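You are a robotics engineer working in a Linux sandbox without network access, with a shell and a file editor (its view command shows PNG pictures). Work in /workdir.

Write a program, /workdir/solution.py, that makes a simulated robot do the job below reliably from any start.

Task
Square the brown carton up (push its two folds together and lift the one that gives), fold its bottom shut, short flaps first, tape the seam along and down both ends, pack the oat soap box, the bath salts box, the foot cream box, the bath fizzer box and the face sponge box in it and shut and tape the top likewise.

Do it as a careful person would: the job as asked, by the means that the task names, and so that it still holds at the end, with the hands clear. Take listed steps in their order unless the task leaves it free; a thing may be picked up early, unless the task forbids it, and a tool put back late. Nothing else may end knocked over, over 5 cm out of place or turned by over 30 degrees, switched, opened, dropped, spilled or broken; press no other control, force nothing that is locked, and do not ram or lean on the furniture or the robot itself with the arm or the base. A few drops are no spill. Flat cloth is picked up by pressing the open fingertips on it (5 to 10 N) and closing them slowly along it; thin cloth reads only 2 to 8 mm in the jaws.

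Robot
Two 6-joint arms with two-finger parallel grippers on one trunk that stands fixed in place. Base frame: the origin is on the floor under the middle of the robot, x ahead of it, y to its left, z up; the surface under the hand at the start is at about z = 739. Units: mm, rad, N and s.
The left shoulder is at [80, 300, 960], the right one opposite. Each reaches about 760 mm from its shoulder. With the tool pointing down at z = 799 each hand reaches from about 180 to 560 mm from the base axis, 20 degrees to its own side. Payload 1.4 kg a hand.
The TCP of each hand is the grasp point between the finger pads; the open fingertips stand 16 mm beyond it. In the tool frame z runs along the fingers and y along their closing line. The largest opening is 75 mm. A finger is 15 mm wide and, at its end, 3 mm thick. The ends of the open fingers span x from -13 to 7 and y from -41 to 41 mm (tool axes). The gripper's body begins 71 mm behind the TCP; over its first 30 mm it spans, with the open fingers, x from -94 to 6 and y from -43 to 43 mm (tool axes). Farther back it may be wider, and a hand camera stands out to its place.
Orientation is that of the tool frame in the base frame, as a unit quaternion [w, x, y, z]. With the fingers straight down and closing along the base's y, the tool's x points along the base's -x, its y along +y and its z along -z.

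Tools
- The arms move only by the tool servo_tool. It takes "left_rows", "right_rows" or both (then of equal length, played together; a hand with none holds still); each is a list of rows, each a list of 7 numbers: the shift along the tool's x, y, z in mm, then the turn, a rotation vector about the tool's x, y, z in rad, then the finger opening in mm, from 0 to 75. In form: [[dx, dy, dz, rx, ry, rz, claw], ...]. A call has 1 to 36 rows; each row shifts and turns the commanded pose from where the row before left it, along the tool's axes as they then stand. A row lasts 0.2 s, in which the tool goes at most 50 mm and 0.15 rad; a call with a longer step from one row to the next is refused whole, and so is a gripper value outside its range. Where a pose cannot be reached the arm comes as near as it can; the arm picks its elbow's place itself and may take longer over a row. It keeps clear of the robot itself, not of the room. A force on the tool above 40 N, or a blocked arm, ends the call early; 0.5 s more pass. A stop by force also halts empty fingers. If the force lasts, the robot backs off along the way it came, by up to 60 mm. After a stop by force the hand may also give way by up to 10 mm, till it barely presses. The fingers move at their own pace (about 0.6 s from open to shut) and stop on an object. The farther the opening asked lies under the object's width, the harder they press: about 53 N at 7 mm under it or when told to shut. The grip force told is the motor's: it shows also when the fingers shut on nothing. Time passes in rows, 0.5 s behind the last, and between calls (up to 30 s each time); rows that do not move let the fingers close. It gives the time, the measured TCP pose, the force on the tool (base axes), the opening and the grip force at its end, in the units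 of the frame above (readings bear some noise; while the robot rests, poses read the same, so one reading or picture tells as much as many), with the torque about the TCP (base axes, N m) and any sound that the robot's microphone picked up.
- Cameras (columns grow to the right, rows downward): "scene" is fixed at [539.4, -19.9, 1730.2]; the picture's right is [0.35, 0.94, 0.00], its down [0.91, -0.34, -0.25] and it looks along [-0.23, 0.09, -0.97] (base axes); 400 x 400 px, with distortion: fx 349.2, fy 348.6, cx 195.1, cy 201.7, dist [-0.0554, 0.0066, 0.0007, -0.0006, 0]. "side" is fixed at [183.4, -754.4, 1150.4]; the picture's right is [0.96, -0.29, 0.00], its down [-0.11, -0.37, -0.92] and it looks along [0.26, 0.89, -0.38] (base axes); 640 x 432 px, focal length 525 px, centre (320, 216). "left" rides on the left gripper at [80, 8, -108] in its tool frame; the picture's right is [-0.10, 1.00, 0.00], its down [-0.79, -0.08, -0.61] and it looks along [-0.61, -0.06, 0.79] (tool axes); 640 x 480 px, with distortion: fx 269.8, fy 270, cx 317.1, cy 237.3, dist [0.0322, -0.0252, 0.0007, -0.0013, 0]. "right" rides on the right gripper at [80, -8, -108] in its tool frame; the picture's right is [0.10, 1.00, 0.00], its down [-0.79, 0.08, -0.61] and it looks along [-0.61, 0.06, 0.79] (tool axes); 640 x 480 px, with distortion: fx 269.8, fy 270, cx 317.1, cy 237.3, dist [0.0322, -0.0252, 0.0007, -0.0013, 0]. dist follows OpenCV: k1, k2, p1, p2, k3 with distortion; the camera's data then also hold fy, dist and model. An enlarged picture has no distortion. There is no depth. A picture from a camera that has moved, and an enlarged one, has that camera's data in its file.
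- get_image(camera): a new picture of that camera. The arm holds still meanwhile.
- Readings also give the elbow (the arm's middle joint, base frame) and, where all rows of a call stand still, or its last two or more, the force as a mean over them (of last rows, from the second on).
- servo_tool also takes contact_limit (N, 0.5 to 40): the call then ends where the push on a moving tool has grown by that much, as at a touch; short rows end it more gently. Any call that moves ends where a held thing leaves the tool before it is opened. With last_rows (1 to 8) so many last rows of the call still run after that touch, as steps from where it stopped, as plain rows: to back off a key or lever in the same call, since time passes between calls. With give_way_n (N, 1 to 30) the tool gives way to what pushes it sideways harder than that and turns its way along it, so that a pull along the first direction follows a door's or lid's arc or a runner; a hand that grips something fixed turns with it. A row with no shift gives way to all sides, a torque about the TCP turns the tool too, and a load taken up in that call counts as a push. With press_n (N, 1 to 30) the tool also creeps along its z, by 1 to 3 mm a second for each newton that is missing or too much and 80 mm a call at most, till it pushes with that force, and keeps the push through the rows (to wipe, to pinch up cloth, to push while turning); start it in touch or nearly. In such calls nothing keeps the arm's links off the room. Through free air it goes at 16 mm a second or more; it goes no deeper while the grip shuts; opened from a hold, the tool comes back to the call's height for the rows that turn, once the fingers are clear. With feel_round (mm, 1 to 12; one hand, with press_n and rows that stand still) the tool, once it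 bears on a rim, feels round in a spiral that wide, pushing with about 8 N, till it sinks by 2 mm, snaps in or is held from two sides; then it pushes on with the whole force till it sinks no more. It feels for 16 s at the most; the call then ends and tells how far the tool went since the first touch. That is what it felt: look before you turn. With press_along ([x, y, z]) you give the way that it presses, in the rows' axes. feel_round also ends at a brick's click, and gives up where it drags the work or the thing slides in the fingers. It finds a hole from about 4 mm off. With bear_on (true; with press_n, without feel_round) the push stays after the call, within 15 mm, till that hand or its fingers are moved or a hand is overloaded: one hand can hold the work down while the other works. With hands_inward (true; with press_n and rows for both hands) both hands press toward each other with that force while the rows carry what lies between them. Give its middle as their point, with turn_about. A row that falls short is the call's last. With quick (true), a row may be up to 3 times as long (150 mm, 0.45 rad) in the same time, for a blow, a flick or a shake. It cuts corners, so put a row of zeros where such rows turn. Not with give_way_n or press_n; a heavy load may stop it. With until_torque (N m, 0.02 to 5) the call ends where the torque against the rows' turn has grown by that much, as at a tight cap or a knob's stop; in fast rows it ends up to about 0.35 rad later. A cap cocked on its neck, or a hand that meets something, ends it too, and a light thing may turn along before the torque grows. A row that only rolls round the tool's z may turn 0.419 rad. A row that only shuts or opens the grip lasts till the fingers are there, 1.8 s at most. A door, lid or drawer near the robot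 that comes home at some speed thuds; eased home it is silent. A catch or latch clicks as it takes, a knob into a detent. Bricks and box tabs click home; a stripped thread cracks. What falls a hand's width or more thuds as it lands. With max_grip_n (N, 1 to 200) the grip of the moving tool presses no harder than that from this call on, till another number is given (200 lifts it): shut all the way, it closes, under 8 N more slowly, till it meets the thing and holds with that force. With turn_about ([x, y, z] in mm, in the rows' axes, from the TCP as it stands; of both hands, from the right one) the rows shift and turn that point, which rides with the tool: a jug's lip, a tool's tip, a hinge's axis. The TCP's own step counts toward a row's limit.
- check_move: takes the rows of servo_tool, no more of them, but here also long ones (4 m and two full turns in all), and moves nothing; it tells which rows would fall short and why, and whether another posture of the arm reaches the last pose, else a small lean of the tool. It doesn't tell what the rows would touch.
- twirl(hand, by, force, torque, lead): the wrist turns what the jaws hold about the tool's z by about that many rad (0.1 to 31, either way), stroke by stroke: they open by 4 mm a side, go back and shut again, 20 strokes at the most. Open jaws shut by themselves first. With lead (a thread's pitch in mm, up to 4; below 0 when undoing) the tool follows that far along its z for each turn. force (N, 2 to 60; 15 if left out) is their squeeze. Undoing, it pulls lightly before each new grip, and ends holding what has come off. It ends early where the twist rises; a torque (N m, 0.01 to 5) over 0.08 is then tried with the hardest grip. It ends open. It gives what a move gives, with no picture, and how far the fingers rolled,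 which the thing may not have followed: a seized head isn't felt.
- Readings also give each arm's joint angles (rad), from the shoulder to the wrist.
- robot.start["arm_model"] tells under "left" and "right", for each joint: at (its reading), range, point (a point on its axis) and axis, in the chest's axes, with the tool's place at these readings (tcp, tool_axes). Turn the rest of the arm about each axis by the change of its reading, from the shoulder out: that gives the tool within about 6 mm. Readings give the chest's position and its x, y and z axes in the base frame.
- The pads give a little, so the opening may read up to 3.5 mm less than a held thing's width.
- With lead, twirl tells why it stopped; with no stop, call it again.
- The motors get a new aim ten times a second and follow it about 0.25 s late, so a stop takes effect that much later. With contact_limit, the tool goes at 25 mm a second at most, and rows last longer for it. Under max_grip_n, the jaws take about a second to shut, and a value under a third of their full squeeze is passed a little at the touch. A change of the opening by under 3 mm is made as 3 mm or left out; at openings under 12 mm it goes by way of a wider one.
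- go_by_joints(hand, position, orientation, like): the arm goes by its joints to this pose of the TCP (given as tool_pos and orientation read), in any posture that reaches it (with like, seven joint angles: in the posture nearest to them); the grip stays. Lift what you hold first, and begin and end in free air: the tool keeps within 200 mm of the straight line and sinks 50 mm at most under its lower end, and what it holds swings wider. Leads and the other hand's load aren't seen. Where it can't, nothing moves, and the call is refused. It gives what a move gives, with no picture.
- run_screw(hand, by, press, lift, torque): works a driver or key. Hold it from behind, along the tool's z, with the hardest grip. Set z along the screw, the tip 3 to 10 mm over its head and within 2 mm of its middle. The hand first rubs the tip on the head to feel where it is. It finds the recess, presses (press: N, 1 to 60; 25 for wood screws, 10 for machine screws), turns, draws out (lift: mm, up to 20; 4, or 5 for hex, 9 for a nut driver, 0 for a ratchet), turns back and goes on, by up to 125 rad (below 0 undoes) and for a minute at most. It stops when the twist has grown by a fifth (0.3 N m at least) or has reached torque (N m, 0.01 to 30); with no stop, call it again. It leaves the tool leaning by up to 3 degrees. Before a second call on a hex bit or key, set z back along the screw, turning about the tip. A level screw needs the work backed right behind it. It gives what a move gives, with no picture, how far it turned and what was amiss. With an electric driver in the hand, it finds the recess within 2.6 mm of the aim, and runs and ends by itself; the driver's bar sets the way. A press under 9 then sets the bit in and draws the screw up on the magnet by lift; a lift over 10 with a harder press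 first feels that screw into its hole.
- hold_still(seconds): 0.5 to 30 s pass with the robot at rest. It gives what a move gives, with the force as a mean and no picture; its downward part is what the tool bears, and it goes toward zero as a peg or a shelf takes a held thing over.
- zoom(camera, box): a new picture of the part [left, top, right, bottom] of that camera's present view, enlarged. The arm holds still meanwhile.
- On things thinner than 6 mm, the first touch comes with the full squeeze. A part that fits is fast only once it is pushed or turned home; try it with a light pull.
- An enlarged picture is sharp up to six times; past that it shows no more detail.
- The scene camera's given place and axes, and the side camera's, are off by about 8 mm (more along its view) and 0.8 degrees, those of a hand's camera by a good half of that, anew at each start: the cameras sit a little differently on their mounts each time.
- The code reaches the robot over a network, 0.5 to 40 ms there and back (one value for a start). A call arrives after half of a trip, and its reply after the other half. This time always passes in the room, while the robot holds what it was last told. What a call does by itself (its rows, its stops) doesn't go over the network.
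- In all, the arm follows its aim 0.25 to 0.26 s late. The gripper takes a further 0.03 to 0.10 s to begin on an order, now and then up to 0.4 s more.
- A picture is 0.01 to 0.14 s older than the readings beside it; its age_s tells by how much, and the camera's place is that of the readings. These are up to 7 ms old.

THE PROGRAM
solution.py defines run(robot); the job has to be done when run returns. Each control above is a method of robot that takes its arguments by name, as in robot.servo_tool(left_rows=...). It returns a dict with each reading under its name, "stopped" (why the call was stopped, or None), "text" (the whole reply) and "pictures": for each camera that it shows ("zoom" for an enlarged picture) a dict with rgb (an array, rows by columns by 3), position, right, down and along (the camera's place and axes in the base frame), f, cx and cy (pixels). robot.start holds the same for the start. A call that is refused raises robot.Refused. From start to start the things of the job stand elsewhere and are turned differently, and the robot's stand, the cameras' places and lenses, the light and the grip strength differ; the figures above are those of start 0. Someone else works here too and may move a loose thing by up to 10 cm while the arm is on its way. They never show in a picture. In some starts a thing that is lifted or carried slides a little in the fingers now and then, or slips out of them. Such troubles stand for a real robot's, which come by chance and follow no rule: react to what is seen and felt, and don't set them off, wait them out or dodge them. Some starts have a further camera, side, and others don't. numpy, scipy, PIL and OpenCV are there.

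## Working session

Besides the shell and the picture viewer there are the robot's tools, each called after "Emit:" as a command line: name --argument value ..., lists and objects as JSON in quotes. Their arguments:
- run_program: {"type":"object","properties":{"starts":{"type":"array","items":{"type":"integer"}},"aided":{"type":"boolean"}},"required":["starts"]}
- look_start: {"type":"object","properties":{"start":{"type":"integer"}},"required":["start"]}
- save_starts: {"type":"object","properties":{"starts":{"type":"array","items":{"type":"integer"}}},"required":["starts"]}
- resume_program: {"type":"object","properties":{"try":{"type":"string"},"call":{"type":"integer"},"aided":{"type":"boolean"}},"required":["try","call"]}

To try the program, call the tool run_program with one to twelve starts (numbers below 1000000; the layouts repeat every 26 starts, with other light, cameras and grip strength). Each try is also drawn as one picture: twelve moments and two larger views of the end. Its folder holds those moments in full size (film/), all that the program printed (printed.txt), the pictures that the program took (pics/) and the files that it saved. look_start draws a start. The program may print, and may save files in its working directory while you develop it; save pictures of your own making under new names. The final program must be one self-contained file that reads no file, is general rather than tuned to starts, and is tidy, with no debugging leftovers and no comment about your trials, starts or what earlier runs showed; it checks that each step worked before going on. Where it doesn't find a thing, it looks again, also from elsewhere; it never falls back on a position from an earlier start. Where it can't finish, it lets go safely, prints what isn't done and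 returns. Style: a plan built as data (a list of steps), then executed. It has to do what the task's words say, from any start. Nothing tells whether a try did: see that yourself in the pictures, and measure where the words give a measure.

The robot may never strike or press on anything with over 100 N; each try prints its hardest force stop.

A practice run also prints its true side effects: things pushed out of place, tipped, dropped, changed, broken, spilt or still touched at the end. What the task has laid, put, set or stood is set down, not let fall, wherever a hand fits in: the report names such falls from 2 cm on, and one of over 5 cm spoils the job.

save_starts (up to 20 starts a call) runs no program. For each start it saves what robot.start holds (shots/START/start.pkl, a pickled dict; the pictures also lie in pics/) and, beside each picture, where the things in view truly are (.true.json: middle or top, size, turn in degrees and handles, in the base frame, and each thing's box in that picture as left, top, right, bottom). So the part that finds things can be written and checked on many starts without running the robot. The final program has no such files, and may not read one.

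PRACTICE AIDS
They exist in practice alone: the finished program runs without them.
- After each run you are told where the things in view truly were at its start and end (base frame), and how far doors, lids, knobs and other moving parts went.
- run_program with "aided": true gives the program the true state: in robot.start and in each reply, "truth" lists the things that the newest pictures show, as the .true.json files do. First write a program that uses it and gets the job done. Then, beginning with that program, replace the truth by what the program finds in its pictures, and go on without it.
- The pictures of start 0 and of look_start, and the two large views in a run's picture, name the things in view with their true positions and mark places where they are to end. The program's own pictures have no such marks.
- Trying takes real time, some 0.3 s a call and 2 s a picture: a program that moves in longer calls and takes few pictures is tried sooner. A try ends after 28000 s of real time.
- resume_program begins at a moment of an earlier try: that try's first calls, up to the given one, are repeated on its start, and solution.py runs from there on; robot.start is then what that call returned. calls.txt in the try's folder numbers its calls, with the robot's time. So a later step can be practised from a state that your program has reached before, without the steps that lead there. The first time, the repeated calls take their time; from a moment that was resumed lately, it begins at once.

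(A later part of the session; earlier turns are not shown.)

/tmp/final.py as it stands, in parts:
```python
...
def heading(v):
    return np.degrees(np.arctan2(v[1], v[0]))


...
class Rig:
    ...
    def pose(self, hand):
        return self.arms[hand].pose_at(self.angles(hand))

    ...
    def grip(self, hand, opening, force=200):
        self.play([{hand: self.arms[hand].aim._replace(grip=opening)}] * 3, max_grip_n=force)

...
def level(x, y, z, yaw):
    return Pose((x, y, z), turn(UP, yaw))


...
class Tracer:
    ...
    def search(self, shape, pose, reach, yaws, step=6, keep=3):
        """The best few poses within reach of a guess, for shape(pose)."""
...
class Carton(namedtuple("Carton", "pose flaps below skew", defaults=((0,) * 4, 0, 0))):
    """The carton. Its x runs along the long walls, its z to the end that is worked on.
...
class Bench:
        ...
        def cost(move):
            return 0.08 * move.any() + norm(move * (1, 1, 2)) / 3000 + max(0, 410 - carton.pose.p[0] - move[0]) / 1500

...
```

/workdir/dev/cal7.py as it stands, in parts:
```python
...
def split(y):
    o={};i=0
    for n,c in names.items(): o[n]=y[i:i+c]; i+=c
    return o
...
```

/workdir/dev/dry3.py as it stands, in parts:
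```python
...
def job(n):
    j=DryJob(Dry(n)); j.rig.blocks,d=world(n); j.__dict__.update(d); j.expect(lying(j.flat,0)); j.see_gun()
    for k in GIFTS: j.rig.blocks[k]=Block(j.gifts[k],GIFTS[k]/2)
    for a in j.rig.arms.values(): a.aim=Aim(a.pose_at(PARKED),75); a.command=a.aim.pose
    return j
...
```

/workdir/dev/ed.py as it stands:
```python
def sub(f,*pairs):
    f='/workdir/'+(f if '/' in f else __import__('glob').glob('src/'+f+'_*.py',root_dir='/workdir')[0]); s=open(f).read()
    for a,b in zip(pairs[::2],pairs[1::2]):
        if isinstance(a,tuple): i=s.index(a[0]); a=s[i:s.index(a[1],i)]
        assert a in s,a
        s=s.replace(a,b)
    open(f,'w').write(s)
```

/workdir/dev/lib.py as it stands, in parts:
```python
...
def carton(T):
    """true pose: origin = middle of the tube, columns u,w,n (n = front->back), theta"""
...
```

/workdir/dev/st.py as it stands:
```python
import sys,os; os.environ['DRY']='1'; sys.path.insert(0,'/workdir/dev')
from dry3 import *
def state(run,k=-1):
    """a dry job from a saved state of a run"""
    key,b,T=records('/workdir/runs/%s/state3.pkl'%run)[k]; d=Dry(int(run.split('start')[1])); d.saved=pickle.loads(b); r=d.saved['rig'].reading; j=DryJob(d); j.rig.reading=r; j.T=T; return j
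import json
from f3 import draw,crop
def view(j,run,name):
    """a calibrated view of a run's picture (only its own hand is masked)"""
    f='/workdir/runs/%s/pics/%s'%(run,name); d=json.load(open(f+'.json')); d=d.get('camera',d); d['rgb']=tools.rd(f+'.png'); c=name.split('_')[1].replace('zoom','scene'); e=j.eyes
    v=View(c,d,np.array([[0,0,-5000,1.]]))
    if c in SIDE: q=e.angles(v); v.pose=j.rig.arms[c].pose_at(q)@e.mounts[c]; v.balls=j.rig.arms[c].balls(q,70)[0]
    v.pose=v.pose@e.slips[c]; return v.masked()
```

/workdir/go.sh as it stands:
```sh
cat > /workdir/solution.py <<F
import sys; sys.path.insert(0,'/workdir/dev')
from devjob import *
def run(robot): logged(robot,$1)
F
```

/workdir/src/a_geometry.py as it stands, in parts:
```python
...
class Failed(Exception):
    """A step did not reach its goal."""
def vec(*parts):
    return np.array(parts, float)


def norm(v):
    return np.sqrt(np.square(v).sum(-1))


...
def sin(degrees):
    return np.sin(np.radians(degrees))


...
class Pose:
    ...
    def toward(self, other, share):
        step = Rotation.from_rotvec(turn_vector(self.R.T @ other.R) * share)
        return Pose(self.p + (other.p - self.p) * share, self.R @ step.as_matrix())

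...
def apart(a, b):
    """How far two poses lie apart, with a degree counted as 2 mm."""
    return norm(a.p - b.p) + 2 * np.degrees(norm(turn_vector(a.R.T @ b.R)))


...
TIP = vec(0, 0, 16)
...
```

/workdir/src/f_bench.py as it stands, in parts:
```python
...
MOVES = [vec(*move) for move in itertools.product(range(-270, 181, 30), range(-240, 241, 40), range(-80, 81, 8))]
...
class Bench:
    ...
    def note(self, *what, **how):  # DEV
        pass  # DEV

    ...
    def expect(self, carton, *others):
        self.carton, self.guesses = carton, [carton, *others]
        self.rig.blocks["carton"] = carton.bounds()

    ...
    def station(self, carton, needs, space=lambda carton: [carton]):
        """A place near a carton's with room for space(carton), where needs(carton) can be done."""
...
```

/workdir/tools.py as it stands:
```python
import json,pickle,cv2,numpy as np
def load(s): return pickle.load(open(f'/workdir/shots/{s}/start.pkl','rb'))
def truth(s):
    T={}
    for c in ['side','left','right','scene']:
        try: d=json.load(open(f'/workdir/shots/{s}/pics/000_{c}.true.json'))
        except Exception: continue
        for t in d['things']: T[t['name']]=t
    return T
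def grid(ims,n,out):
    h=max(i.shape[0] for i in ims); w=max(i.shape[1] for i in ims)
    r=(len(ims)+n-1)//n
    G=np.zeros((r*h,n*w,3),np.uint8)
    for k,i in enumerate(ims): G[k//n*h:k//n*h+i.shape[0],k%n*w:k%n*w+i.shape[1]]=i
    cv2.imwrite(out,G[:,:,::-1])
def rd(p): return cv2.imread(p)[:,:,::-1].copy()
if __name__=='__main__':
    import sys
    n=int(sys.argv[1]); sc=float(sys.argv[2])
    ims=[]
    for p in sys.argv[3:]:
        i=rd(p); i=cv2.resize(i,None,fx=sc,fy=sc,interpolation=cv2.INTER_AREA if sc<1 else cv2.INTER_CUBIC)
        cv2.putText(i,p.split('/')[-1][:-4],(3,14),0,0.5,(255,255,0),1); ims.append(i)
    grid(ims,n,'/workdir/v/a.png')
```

Emit:
resume_program --try "096_start45" --call 79 --aided true

```text
start 45: the program ran to its end; ended at 182 s after 5 calls; force stops 0; side effects: parcel is still touched; parcel back is still touched; parcel right bottom is still touched; parcel left is still touched; picture: runs/099_start45/film.png
truly, at the start (base frame, mm): brown carton middle [419.0, 148.0, 735.0], turned -47.0 degrees; oat soap box middle [163.0, 467.0, 757.0], turned -53.0 degrees; brown carton inside top [387.0, 118.0, 812.0], turned -47.0 degrees; bath salts box middle [235.0, 521.0, 760.0], turned -48.0 degrees; foot cream box middle [260.0, 417.0, 757.0], turned -139.0 degrees; bath fizzer box middle [274.0, 326.0, 761.0], turned -145.0 degrees; face sponge box middle [343.0, 384.0, 756.0], turned -136.0 degrees; brown carton left bottom flap middle [333.0, 116.0, 742.0], turned to 0.0 degrees (shut 90.0, open 0.0); brown carton front bottom flap middle [354.0, 88.0, 735.0], turned to 0.0 degrees (shut 90.0, open 0.0); gift tray middle [251.0, 428.0, 740.0], turned -141.0 degrees; brown carton left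 wall middle [395.0, 174.0, 742.0], turned to 2.0 degrees (shut 90.0, open 0.0); brown carton back bottom flap middle [457.0, -22.0, 745.0], turned to 0.0 degrees (shut 90.0, open 0.0); brown carton left top flap middle [458.0, 232.0, 742.0], turned to 0.0 degrees (shut 90.0, open 0.0); brown carton right bottom flap middle [483.0, -45.0, 738.0], turned to -0.0 degrees (shut 90.0, open 0.0); brown carton front top flap middle [484.0, 209.0, 735.0], turned to 0.0 degrees (shut 90.0, open 0.0); brown carton back wall middle [522.0, 39.0, 745.0], turned to 178.0 degrees (shut 90.0, open 0.0)
truly, at the end (base frame, mm): brown carton middle [460.0, 167.0, 738.0], turned -55.0 degrees; oat soap box middle [163.0, 467.0, 757.0], turned -53.0 degrees; brown carton inside top [425.0, 143.0, 816.0], turned -55.0 degrees; bath salts box middle [235.0, 521.0, 760.0], turned -48.0 degrees; foot cream box middle [260.0, 417.0, 757.0], turned -139.0 degrees; bath fizzer box middle [274.0, 326.0, 761.0], turned -145.0 degrees; face sponge box middle [343.0, 384.0, 756.0], turned -136.0 degrees; brown carton right bottom flap middle [480.0, -5.0, 805.0], turned to 1.5 degrees (shut 90.0, open 0.0); brown carton right wall middle [550.0, 44.0, 803.0], turned to 56.4 degrees (shut 90.0, open 0.0); brown carton left wall middle [420.0, 226.0, 802.0], turned to 56.4 degrees (shut 90.0, open 0.0); brown carton back wall middle [510.0, 102.0, 868.0], turned to 123.6 degrees (shut 90.0, open 0.0); brown carton back bottom flap middle [437.0, 51.0, 870.0], turned to -0.6 degrees (shut 90.0, open 0.0); brown carton left bottom flap middle [351.0, 176.0, 804.0], turned to 0.8 degrees (shut 90.0, open 0.0); brown carton left top flap middle [490.0, 275.0, 801.0], turned to 0.0 degrees (shut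 90.0, open 0.0); brown carton front bottom flap middle [388.0, 116.0, 740.0], turned to 0.7 degrees (shut 90.0, open 0.0); brown carton right top flap middle [619.0, 93.0, 801.0], turned to -0.0 degrees (shut 90.0, open 0.0)
truly, parts that move: brown carton left bottom flap turns from 90 (shut) to 0 (open) degrees: 0 at the start, 0 to 0.8 on the way, 0.8 at the end; brown carton front bottom flap turns from 90 (shut) to 0 (open) degrees: 0 at the start, 0 to 0.7 on the way, 0.7 at the end; brown carton left wall turns from 90 (shut) to 0 (open) degrees: 2 at the start, 2 to 95.6 on the way, 56.4 at the end; brown carton back bottom flap turns from 90 (shut) to 0 (open) degrees: 0 at the start, -0.6 to 0 on the way, -0.6 at the end; brown carton left top flap turns from 90 (shut) to 0 (open) degrees: 0 at the start, 0 to 0 on the way, 0 at the end; brown carton right bottom flap turns from 90 (shut) to 0 (open) degrees: -0 at the start, -0 to 1.5 on the way, 1.5 at the end; brown carton front top flap turns from 90 (shut) to 0 (open) degrees: 0 at the start, 0 to 0.1 on the way, 0.1 at the end; brown carton back wall turns from 90 (shut) to 0 (open) degrees: 178 at the start, 84.4 to 178 on the way, 123.6 at the end
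x L e[0 0 0] F[-2  2  3] w0 R e[0 0 0] F[ 0 -1  1] w55 c[485 135 803] az125 w-1 th56.4 rb2
left [-109.  -19.   -6.] [ 0.6  0.1 -0.8] [-0.8  0.  -0.6] [-2.9 -0.4  3.3]
right [149. -26. 134.] [-0.3  0.8 -0.6] [-0.8  0.1  0.6] [ 0.8 -0.4  1.1]
```

```bash
cd /workdir; ls runs/098_start45/pics runs/099_start45/pics | grep png | paste -s; grep -h "square L\|over L" runs/09[0-3]*/log.txt | sed 's/ c\[.*w0 th/ th/; s/L e.*w0 R/R/; s/#[0-9]* //' | cut -c1-70 | paste - - | head -40
```

```text
107_scene.png	108_side.png	109_right.png	110_left.png	111_scene.png	102_scene.png	103_side.png	104_right.png	105_left.png	106_scene.png
square R e[-5  7  2] F[2 0 0] w55 th98.1 	over R e[  6 -14  -7] F[ 1 -6  8] w55 th135.0 kb-1 ft1
square R e[-13  10   3] F[4 0 2] w56 th98.1 	over R e[-8 -9 -6] F[ 0 -4  9] w56 th135.0 fb1
square R e[-1  6  2] F[-2 -2  1] w55 th95.7 	over R e[-10  -5  -8] F[-2 -6 10] w55 th135.0 ft1
square R e[0 0 1] F[ 0 -4  1] w56 th94.4 	over R e[-11  -6  -5] F[-5 -5 14] w55 th135.0 
square R e[20 -7 17] F[ 2 -3  3] w56 c[510 233 816] az120 w-1 th81.3 	square R e[-10   3   3] F[ 0 -3  3] w54 th98.1 
over R e[  0 -12  -5] F[-2 -8 12] w55 th135.0 fb1 lb1	square R e[-1  4  2] F[-2 -2  2] w54 th96.7 
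over R e[-6 -3 -5] F[-2 -2  9] w57 th135.0 	square R e[-2  2 -1] F[-3 -3 -2] w56 th97.7 
over R e[-12 -19  -4] F[-4 -9 13] w56 th135.0 kb-5	square R e[-4  2 -2] F[ 0 -2  2] w56 th98.3 lb1
over R e[-9 -4 -5] F[-2 -2 11] w56 th135.0 fb1	square R e[-5  5 -2] F[ 0 -2  0] w56 th97.5 
over R e[-9 -9 -4] F[ 0 -5 15] w56 th135.0 	square R e[ 0  1 -1] F[-2 -4  2] w56 th98.1 lb4
over R e[-19 -11  -4] F[-10 -10  22] w55 c[ 506 -122  802] az65 w3 th1	square R e[-4  5 -1] F[ 2 -2  1] w56 th96.0 
over R e[-12 -25  -5] F[ -4 -12  19] w55 th135.0 fb1 lb2	square R e[-5  6  1] F[-1 -2  1] w54 th96.6 
over R e[-6 -4 -3] F[-1 -3 10] w57 th135.0 	square R e[-5  4 -2] F[ 0 -2  0] w56 th96.1 
over R e[  0 -16  -4] F[-4 -8 14] w56 th135.0 kb-2	square R e[2 5 2] F[ 0 -2  0] w55 th95.4 
over R e[-11 -14  -5] F[ -9 -11  16] w55 th135.0 	square R e[-5  7  1] F[4 1 3] w55 th96.6 
over R e[  7 -16  -9] F[ 2 -4 10] w55 th135.0 kb-1	square R e[-4  6  0] F[ 1 -1  0] w54 th96.2 
over R e[-9 -2 -6] F[-2 -4  9] w57 th135.0 	square R e[-9  7  2] F[ 4 -2  3] w56 th97.0 
over R e[-11  -6  -6] F[-2 -5  9] w56 th135.0 	square R e[3 0 2] F[ 0 -4  1] w55 th97.0 lb3
over R e[-9 -5 -5] F[-3 -4 11] w54 th135.0 fb1 ft1	square R e[-5  4  0] F[-1 -2  2] w56 th99.3 
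over R e[-6 -8 -5] F[-3 -5 12] w56 th135.0 ft1	square R e[-1  4  0] F[ 0 -2  0] w56 th98.0 
over R e[ -2 -22  -3] F[ -6 -10  19] w55 th135.0 	square R e[ 0  1 -1] F[-1 -3  1] w55 th97.8 lb3
over R e[-8 -1 -4] F[-2 -3 10] w54 th135.0 lb1 rb1 ft1	square R e[-1  4 -2] F[-2 -3  3] w55 th96.6 lb2
over R e[-18 -13  -3] F[-10 -11  24] w55 c[ 504 -120  801] az60 w2 th1	square R e[-5  6  4] F[ 2 -2  3] w54 th98.4 
over R e[-3 -6 -5] F[ 0 -4  9] w54 th135.0 ft1	square R e[-4  3  0] F[ 1 -2  2] w56 th95.2 
over R e[-11 -23  -5] F[ -5 -12  18] w56 th135.0 fb1 lb2	
```

```bash
cd /workdir; P=runs/099_start45/pics; python3 tools.py 2 1 $P/103_side.png $P/104_right.png $P/105_left.png $P/102_scene.png
```

```text
(no output)
```

View /workdir/v/a.png

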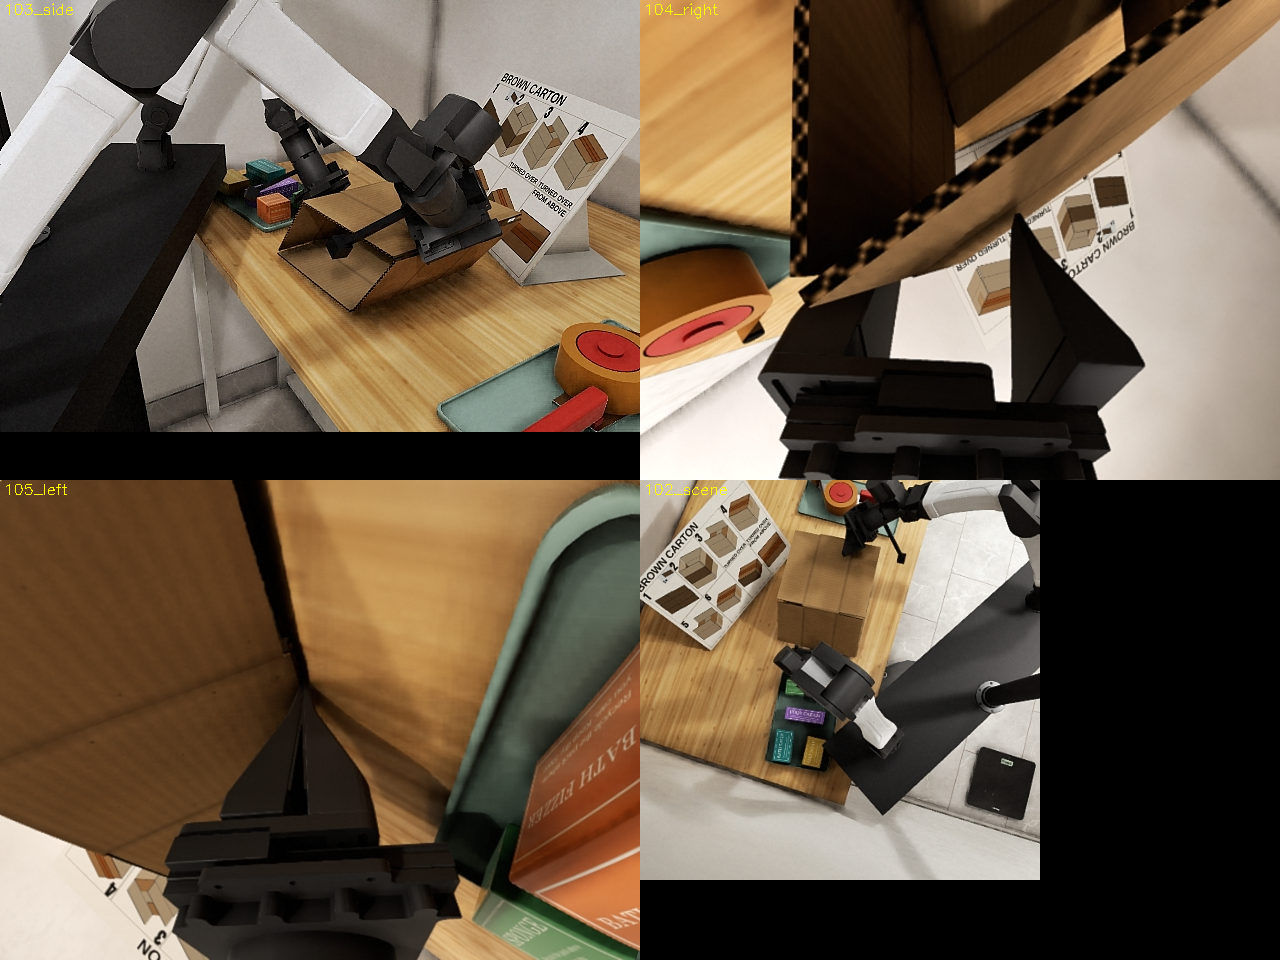

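Emit:
resume_program --try "096_start45" --call 78 --aided true

```text
start 45: the program ran to its end; ended at 179 s after 5 calls; force stops 0; side effects: parcel right is still touched; parcel back is still touched; parcel left is still touched; picture: runs/100_start45/film.png
truly, at the start (base frame, mm): brown carton middle [419.0, 148.0, 735.0], turned -47.0 degrees; oat soap box middle [163.0, 467.0, 757.0], turned -53.0 degrees; brown carton inside top [387.0, 118.0, 812.0], turned -47.0 degrees; bath salts box middle [235.0, 521.0, 760.0], turned -48.0 degrees; foot cream box middle [260.0, 417.0, 757.0], turned -139.0 degrees; bath fizzer box middle [274.0, 326.0, 761.0], turned -145.0 degrees; face sponge box middle [343.0, 384.0, 756.0], turned -136.0 degrees; brown carton left bottom flap middle [333.0, 116.0, 742.0], turned to 0.0 degrees (shut 90.0, open 0.0); brown carton front bottom flap middle [354.0, 88.0, 735.0], turned to 0.0 degrees (shut 90.0, open 0.0); gift tray middle [251.0, 428.0, 740.0], turned -141.0 degrees; brown carton left wall middle [395.0, 174.0, 742.0], turned to 2.0 degrees (shut 90.0, open 0.0); brown carton back bottom flap middle [457.0, -22.0, 745.0], turned to 0.0 degrees (shut 90.0, open 0.0); brown carton left top flap middle [458.0, 232.0, 742.0], turned to 0.0 degrees (shut 90.0, open 0.0); brown carton right bottom flap middle [483.0, -45.0, 738.0], turned to -0.0 degrees (shut 90.0, open 0.0); brown carton front top flap middle [484.0, 209.0, 735.0], turned to 0.0 degrees (shut 90.0, open 0.0); brown carton back wall middle [522.0, 39.0, 745.0], turned to 178.0 degrees (shut 90.0, open 0.0)
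truly, at the end (base frame, mm): brown carton middle [462.0, 167.0, 749.0], turned -53.0 degrees; oat soap box middle [163.0, 467.0, 757.0], turned -53.0 degrees; brown carton inside top [422.0, 148.0, 827.0], turned -53.0 degrees; bath salts box middle [235.0, 521.0, 760.0], turned -48.0 degrees; foot cream box middle [260.0, 417.0, 757.0], turned -139.0 degrees; bath fizzer box middle [274.0, 326.0, 761.0], turned -145.0 degrees; face sponge box middle [343.0, 384.0, 756.0], turned -136.0 degrees; brown carton right wall middle [543.0, 62.0, 835.0], turned to 66.5 degrees (shut 90.0, open 0.0); brown carton left wall middle [409.0, 239.0, 811.0], turned to 66.5 degrees (shut 90.0, open 0.0); brown carton right bottom flap middle [475.0, 11.0, 837.0], turned to -0.0 degrees (shut 90.0, open 0.0); brown carton back wall middle [490.0, 135.0, 897.0], turned to 113.5 degrees (shut 90.0, open 0.0); brown carton left bottom flap middle [342.0, 188.0, 813.0], turned to 0.8 degrees (shut 90.0, open 0.0); brown carton back bottom flap middle [419.0, 81.0, 899.0], turned to 0.0 degrees (shut 90.0, open 0.0); brown carton left top flap middle [477.0, 290.0, 809.0], turned to 0.0 degrees (shut 90.0, open 0.0); brown carton right top flap middle [611.0, 113.0, 833.0], turned to -0.0 degrees (shut 90.0, open 0.0); brown carton front bottom flap middle [391.0, 114.0, 752.0], turned to 0.7 degrees (shut 90.0, open 0.0)
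truly, parts that move: brown carton left bottom flap turns from 90 (shut) to 0 (open) degrees: 0 at the start, 0 to 0.8 on the way, 0.8 at the end; brown carton front bottom flap turns from 90 (shut) to 0 (open) degrees: 0 at the start, 0 to 0.7 on the way, 0.7 at the end; brown carton left wall turns from 90 (shut) to 0 (open) degrees: 2 at the start, 2 to 95.6 on the way, 66.5 at the end; brown carton back bottom flap turns from 90 (shut) to 0 (open) degrees: 0 at the start, 0 to 0 on the way, 0 at the end; brown carton left top flap turns from 90 (shut) to 0 (open) degrees: 0 at the start, 0 to 0 on the way, 0 at the end; brown carton right bottom flap turns from 90 (shut) to 0 (open) degrees: -0 at the start, -0 to -0 on the way, -0 at the end; brown carton front top flap turns from 90 (shut) to 0 (open) degrees: 0 at the start, 0 to 0.1 on the way, 0.1 at the end; brown carton back wall turns from 90 (shut) to 0 (open) degrees: 178 at the start, 84.4 to 178 on the way, 113.5 at the end
x L e[0 0 0] F[-2  4  3] w0 R e[0 0 0] F[ 5 -6  5] w58 c[476 151 823] az127 w-1 th66.5 
left [-110.  -17.  -17.] [ 0.6  0.1 -0.8] [-0.8  0.  -0.6] [-4.6  0.9  2.6]
right [108. -24. 155.] [-0.4  0.8 -0.5] [-0.8 -0.   0.6] [ 7.9 -0.1  5.3]
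```

```bash
cd /workdir; P=runs/100_start45/pics; python3 tools.py 2 1 $(ls $P/*side.png $P/*right.png | tail -2); awk '$4!="get_image" && $4!="zoom" {printf "%s:%s ", $1,$2} $4=="hold_still"{printf "HOLD "} $4=="get_image"{printf "i "}' runs/096_start43/calls.txt | cut -c200-1100
```

```text
:110.7 44:111.6 45:112.5 46:113.4 47:114.6 48:115.9 49:117.3 50:118.4 51:119.4 52:121.5 53:126.3 54:129.7 i i 58:137.1 59:141.8 60:143.8 61:144.7 62:145.6 63:146.5 64:147.7 65:148.6 66:150.7 67:155.5 68:158.8 i i 72:164.3 73:167.5 74:170.0 75:171.5 76:173.2 77:176.6 78:181.1 79:184.7 80:186.4 81:189.5 82:193.1 83:196.7 i i 87:203.1 88:206.2 89:208.7 90:214.4 91:216.5 92:218.1 93:219.1 94:220.2 95:223.2 96:226.1 97:236.6 HOLD 98:241.2 99:243.9 100:248.1 i i 104:251.6 105:255.8 106:258.3 107:261.7 108:265.1 i i 112:270.6 i 114:275.0 i 117:278.2 118:281.4 119:283.9 120:286.0 121:286.9 122:289.6 123:293.6 124:296.2 125:298.7 i i 129:331.9 i 131:336.3 i 134:368.9 135:370.8 i i 139:404.6 140:407.9 141:410.5 142:411.6 143:413.4 144:415.7 145:419.9 146:421.2 147:424.4 i i 151:458.4 i 153:462.6 i 156:495.1 i i 160:528.7 i 162:532.3 i 165:565.0 166:567.8 167:570.3 168:575.9 169:578.0 170:579.0 171:
```

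View /workdir/v/a.png

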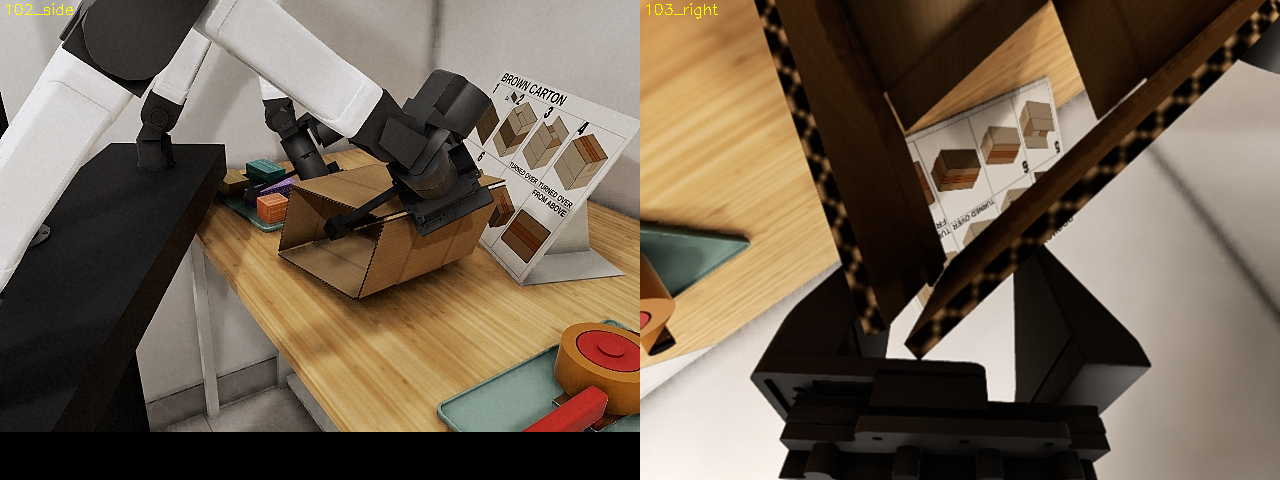

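```bash
cd /workdir; python3 - <<'F'
import re,glob
for f in sorted(glob.glob('runs/09[0-37]*/log.txt')):
    L=open(f).read().splitlines(); last=None; goal=None; o=[]
    for l in L:
        if l.startswith('== 2'): break
        m=re.search(r'saw carton (-?\d+),(-?\d+) az(-?\d+) sk90',l)
        if m:
            cur=list(map(int,m.groups()))
            if goal and last: o.append('want %d,%d,%d err %d,%d,%d'%(*[g-a for g,a in zip(goal,last)],*[c-g for c,g in zip(cur,goal)]))
            last=cur; goal=None
        m=re.search(r'slide \S+ \((-?\d+),(-?\d+)/(-?\d+)',l)
        if m: goal=list(map(int,m.groups()))
        m=re.search(r'squaring (\S+) (.*)',l)
        if m: o.append('sq '+m[1])
    if len(o)>1: print(f[5:-8],*o,sep=' | ')
F
```

```text
091_start17 | want -61,-41,-12 err 20,9,5 | want -16,-11,-4 err 9,7,2 | want -15,-11,-4 err 14,3,0 | sq 0.15
091_start19 | want 0,0,-12 err 3,2,4 | sq 0.17
091_start2 | want 14,11,-4 err -4,-8,-1 | sq 0.19
091_start21 | want 30,-29,-32 err -6,-1,0 | sq 0.18
091_start23 | want 0,0,-20 err 7,0,0 | sq 0.20
091_start30 | want 74,20,-20 err -9,-5,0 | want 15,1,4 err -14,-1,-4 | want 14,1,4 err -10,-1,-4 | want 14,11,4 err -7,-7,-3 | sq 0.18
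091_start32 | want 120,-29,24 err 1,-1,-1 | sq 0.23
091_start34 | want -15,11,-12 err 9,-8,5 | want 0,11,-4 err 1,-8,1 | sq 0.20
091_start35 | want -46,51,4 err 12,-9,1 | sq 0.06
091_start38 | want 59,31,20 err -6,-2,-2 | sq 0.07
093_start15 | want 0,-20,-12 err 8,7,1 | sq 0.20
093_start16 | want -1,11,-12 err 6,-3,3 | sq 0.22 | sq 0.23
093_start17 | want -60,-41,-12 err 17,9,5 | want -16,-11,-4 err 10,10,1 | want -16,-11,0 err 9,1,0 | sq 0.10
093_start18 | want -1,20,-8 err 0,-10,1 | sq 0.23
093_start19 | want 0,0,-12 err 2,2,4 | sq 0.17
093_start24 | want 15,30,-16 err 0,-10,1 | want -1,20,0 err 0,-16,0 | sq 0.18
093_start29 | want 90,1,-44 err 66,-32,11 | want -31,30,-4 err 6,-7,0 | want -106,41,20 err 7,-1,-4 | sq 0.13
093_start32 | want 120,-29,24 err -1,-3,-2 | sq 0.19
093_start35 | want -45,50,4 err 11,-10,1 | sq 0.04
093_start36 | want 14,30,-40 err -1,-10,9 | want -1,10,-12 err 2,-3,4 | sq 0.23
093_start38 | want 60,31,20 err -6,-2,-3 | sq 0.07
097_start43 | want -60,-40,-12 err 8,2,4 | sq -0.08
097_start45 | want 14,0,-12 err -6,0,4 | sq 0.16
```

```bash
cd /workdir; grep -n "def apart" -A3 src/a_geometry.py; grep -n "def toward" -A4 src/a_geometry.py; grep -n "def course" -A8 src/d_find.py;  python3 - <<'F'
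import re,glob,numpy as np
S={}
for f in sorted(glob.glob('runs/09[37]*/log.txt')):
    L=open(f).read().splitlines(); last=None; goal=None; k=0
    for l in L:
        if l.startswith('=='): k=int(l.split()[1])
        m=re.search(r'saw carton (-?\d+),(-?\d+) az(-?\d+) ',l)
        if m:
            cur=np.array(list(map(int,m.groups())),float)
            if goal is not None and last is not None:
                w=goal-last; e=cur-goal
                for v in (w,e): v[2]=((v[2]+90)%180-90)*2
                n=np.linalg.norm(w); S.setdefault(k,[]).append('%d:%d/%d'%(n,e@w/n,np.linalg.norm(e)))
            last=cur; goal=None
        m=re.search(r'slide \S+ \((-?\d+),(-?\d+)/(-?\d+)',l)
        if m: goal=np.array(list(map(int,m.groups())),float)
for k in sorted(S): print(k,*S[k])
F
```

```text
93:def apart(a, b):
94-    """How far two poses lie apart, with a degree counted as 2 mm."""
95-    return norm(a.p - b.p) + 2 * np.degrees(norm(turn_vector(a.R.T @ b.R)))
96-
85:    def toward(self, other, share):
86-        step = Rotation.from_rotvec(turn_vector(self.R.T @ other.R) * share)
87-        return Pose(self.p + (other.p - self.p) * share, self.R @ step.as_matrix())
88-
89-    def back(self, distance):
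351:    def course(self, last, steps):
352-        return [self._replace(pose=self.pose.toward(last, t)) for t in np.linspace(0, 1, steps + 1)]
353-
354-    def bent(self, k, angle):
355-        return self._replace(flaps=(*self.flaps[:k], angle, *self.flaps[k + 1:]))
356-
357-    def bounds(self):
358-        low, high = self.foot, 54 + 72 * cos(min(90, *np.abs(self.flaps)))
359-        half = vec(114 + 72 * sin(self.skew) ** 2, 4 + 75 * cos(self.skew), (high + low) / 2)
1 31:-6/10 26:-6/9 76:-21/21 21:-13/14 19:-7/9 25:-9/10 24:-8/8 46:-7/10 20:-15/16 125:31/76 43:-9/9 120:-9/10 132:-1/5 67:-14/15 86:-20/20 26:-8/8 78:-8/8 76:-9/11 27:-9/10
4 51:-1/3 26:-1/3 29:0/4 16:-4/5
5 72:0/5 118:-3/4 72:6/8 61:0/6 42:3/4 99:0/2 53:-1/2 67:0/2 28:0/1 44:-4/5 163:-1/2 24:-2/2 49:0/1 33:0/2 71:0/2 105:0/6 42:-2/4 88:1/4 136:0/2 108:0/1
6 26:0/1 17:0/4
7 83:0/2 87:0/1 88:2/3 90:-1/2 88:3/4 68:0/1 95:2/3 51:-2/4 60:0/2 74:8/13 97:-2/2 49:0/1 51:-1/2 69:1/2 113:-1/2 24:1/2 57:3/3 56:-1/3 50:-1/2 50:0/0 79:-1/2 85:0/1
15 30:-1/2 49:-4/6 69:-7/7
16 174:-2/5 39:0/3 148:-5/7 33:-1/3 152:-4/5 35:0/5 109:-4/4 25:-2/2 23:-1/3 30:-3/5 113:-3/4 39:-5/6 139:-8/9 33:-3/8 21:-3/3 61:-2/5 38:3/3 35:-2/5 104:-1/4 34:-1/4 59:-6/6 84:-3/4 59:-2/4 145:-1/4
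17 22:-3/3
```

```bash
cd /workdir; cat > /tmp/t49.py <<'F'
import sys; sys.path.insert(0,'/workdir/dev')
from st import *
import f_bench
j=job(23)
for R in (80,88):
  f_bench.MOVES[:]=[vec(*move) for move in itertools.product(range(-270, 181, 30), range(-240, 241, 40), range(-R, R+1, 8))]
  for az in (62,):
    j.expect(Carton(level(530,64,j.height+55,az),flaps=(88,0,88,0),below=90)); j.t0=time.time()
    j.station(j.carton,closings)
print(j.rig.blocks['tape tray'].pose.p,j.rig.blocks['leaflet'].pose.p,j.gun.p,heading(j.gun.R[:,0]))
F
timeout 500 python3 /tmp/t49.py; ls runs/096_start49/film | tail -3
```

```text
  station -0.13 (530 64 -22 168) cpu9
  station -0.05 (530 74 -26 186) cpu9
[719.9 -97.9 736.4] [729.  386.  847.9] [866.  -70.6 765.4] 30.092498136184865
09_1808s.png
10_2231s.png
11_2662s.png
```

View /workdir/runs/096_start49/film.png

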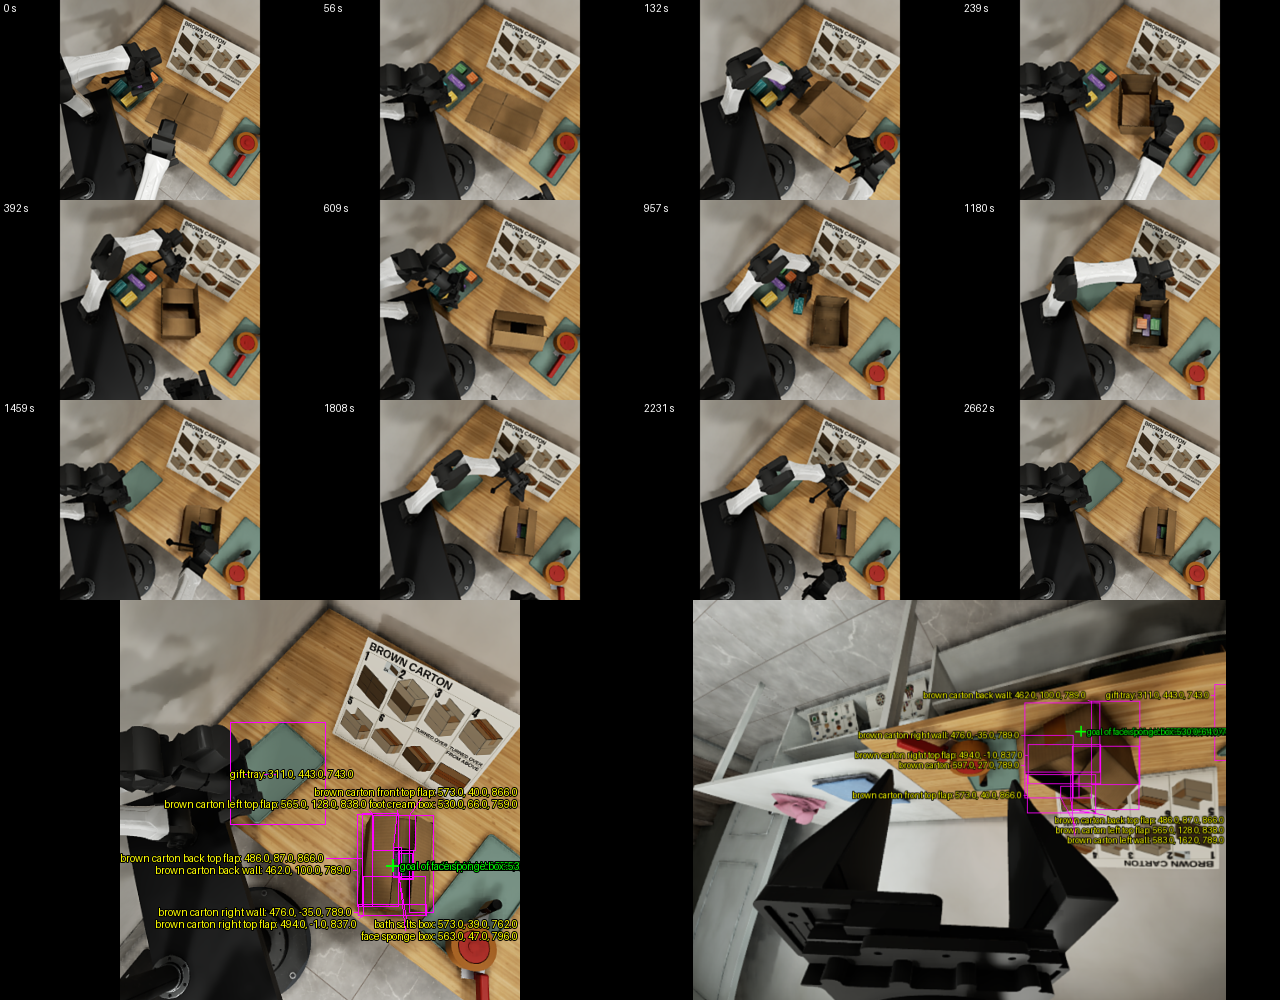

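```bash
cd /workdir; cat > /tmp/e3.py <<'F'
import sys; sys.path.insert(0,'/workdir/dev')
from ed import sub
sub('f','range(-80, 81, 8)','range(-88, 89, 8)',
'MOVES = [vec(*move) for move in itertools.product(range(-270, 181, 30), range(-240, 241, 40), range(-88, 89, 8))]',
'MOVES = vec(*itertools.product(range(-270, 181, 30), range(-240, 241, 40), range(-88, 89, 8)))',
'NUDGES = [vec(*move) for move in itertools.product((0, 15, -15), (0, 10, -10, 20, -20), (0, 4, -4))]',
'NUDGES = vec(*itertools.product((0, 15, -15), (0, 10, -10, 20, -20), (0, 4, -4)))',
'''        for moves in (MOVES, NUDGES):
            for move in sorted((chosen + move for move in moves), key=cost):
''','''        between = MOVES + self.rig.random.uniform(0.3, 0.7, 3) * (30, 40, 8)
        for moves in (MOVES, NUDGES, between, NUDGES):
            if moves is between and best + cost(chosen) > 0.14:
                break
            for move in sorted(moves + chosen * (moves is NUDGES), key=cost):
''')
sub('e',"""np.interp(max(angle, start), (35, 50, 90), (34, 39, 56))""","""np.interp(max(angle, start) - min(start, 50), (0, 40), (34, 66))""",
'''        wide = crease / sin(lean) - 4 if carton.is_flat else np.interp(max(angle, start) - min(start, 50), (0, 40), (34, 66))
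''','''        opened = max(angle, start) - min(start, 50)
        wide = crease / sin(lean) - 4 if carton.is_flat else min(66, 34 + 0.8 * opened)
''',
('Slot = namedtuple','FLOOR, BRIM'),'''Slot = namedtuple("Slot", "side under gap depth squeeze")
Slot.__doc__ = """Where a box goes: toward which long wall, and on which other box; how far over that
it is let go, how far down its sides the fingers reach, and the grip (N) that holds it unharmed."""
SLOTS = {"bath salts box": Slot(-1, None, 10, 26, 28), "oat soap box": Slot(1, None, 12, 21, 24),
         "foot cream box": Slot(0, None, 14, 16, 17), "face sponge box": Slot(-1, "bath salts box", 7, 19, 16),
         "bath fizzer box": Slot(1, "oat soap box", 7, 24, 22)}
''','GENTLY = 16\n','')
sub('g','GENTLY if name in GIFTS else 200','SLOTS[name].squeeze if name in GIFTS else 200',
'self.rig.grip(hand, opening, GENTLY)','self.rig.grip(hand, opening, 16)',
'''        if carton.is_flat:
            force, grips = 5,''','''        if carton.is_flat:
            last = carton.pose.toward(last, 1 + BACKLASH / max(BACKLASH, apart(carton.pose, last)))
            force, grips = 5,''',
'GUN_GRASPS = [','# Dragging fingertips bend and roll by this much before the flat carton follows.\nBACKLASH = 9\nGUN_GRASPS = [',
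'''        self.expect(*self.guesses[::-1])
''','''        self.note("span", option=norm(rig.pose("right") @ TIP - rig.pose("left") @ TIP), snap=None)  # DEV
        if self.span() > 265:
            raise Failed("the carton has not come square between the hands")
        self.expect(*self.guesses[::-1])
''','''            return norm(rig.pose("right") @ TIP - rig.pose("left") @ TIP)
''','''            return self.span()
''','''    def pry(self, paths):''','''    def span(self):
        return norm(self.rig.pose("right") @ TIP - self.rig.pose("left") @ TIP)

    def pry(self, paths):''')
F
python3 /tmp/e3.py; grep -n "^def vec" -A2 src/a_geometry.py; sed -i '/MOVES\[:\]/d; s/for R in (80,88)/for R in (88,)/; s/(62,)/(62,70,54)/' /tmp/t49.py; timeout 500 python3 /tmp/t49.py; sh go.sh "0,3,3"
```

```text
25:def vec(*parts):
26-    return np.array(parts, float)
27-
  station -0.05 (530 74 -26 186) cpu14
  station -0.05 (530 74 154 178) cpu17
  station -0.04 (530 74 -26 170) cpu10
[719.9 -97.9 736.4] [729.  386.  847.9] [866.  -70.6 765.4] 30.092498136184865
```

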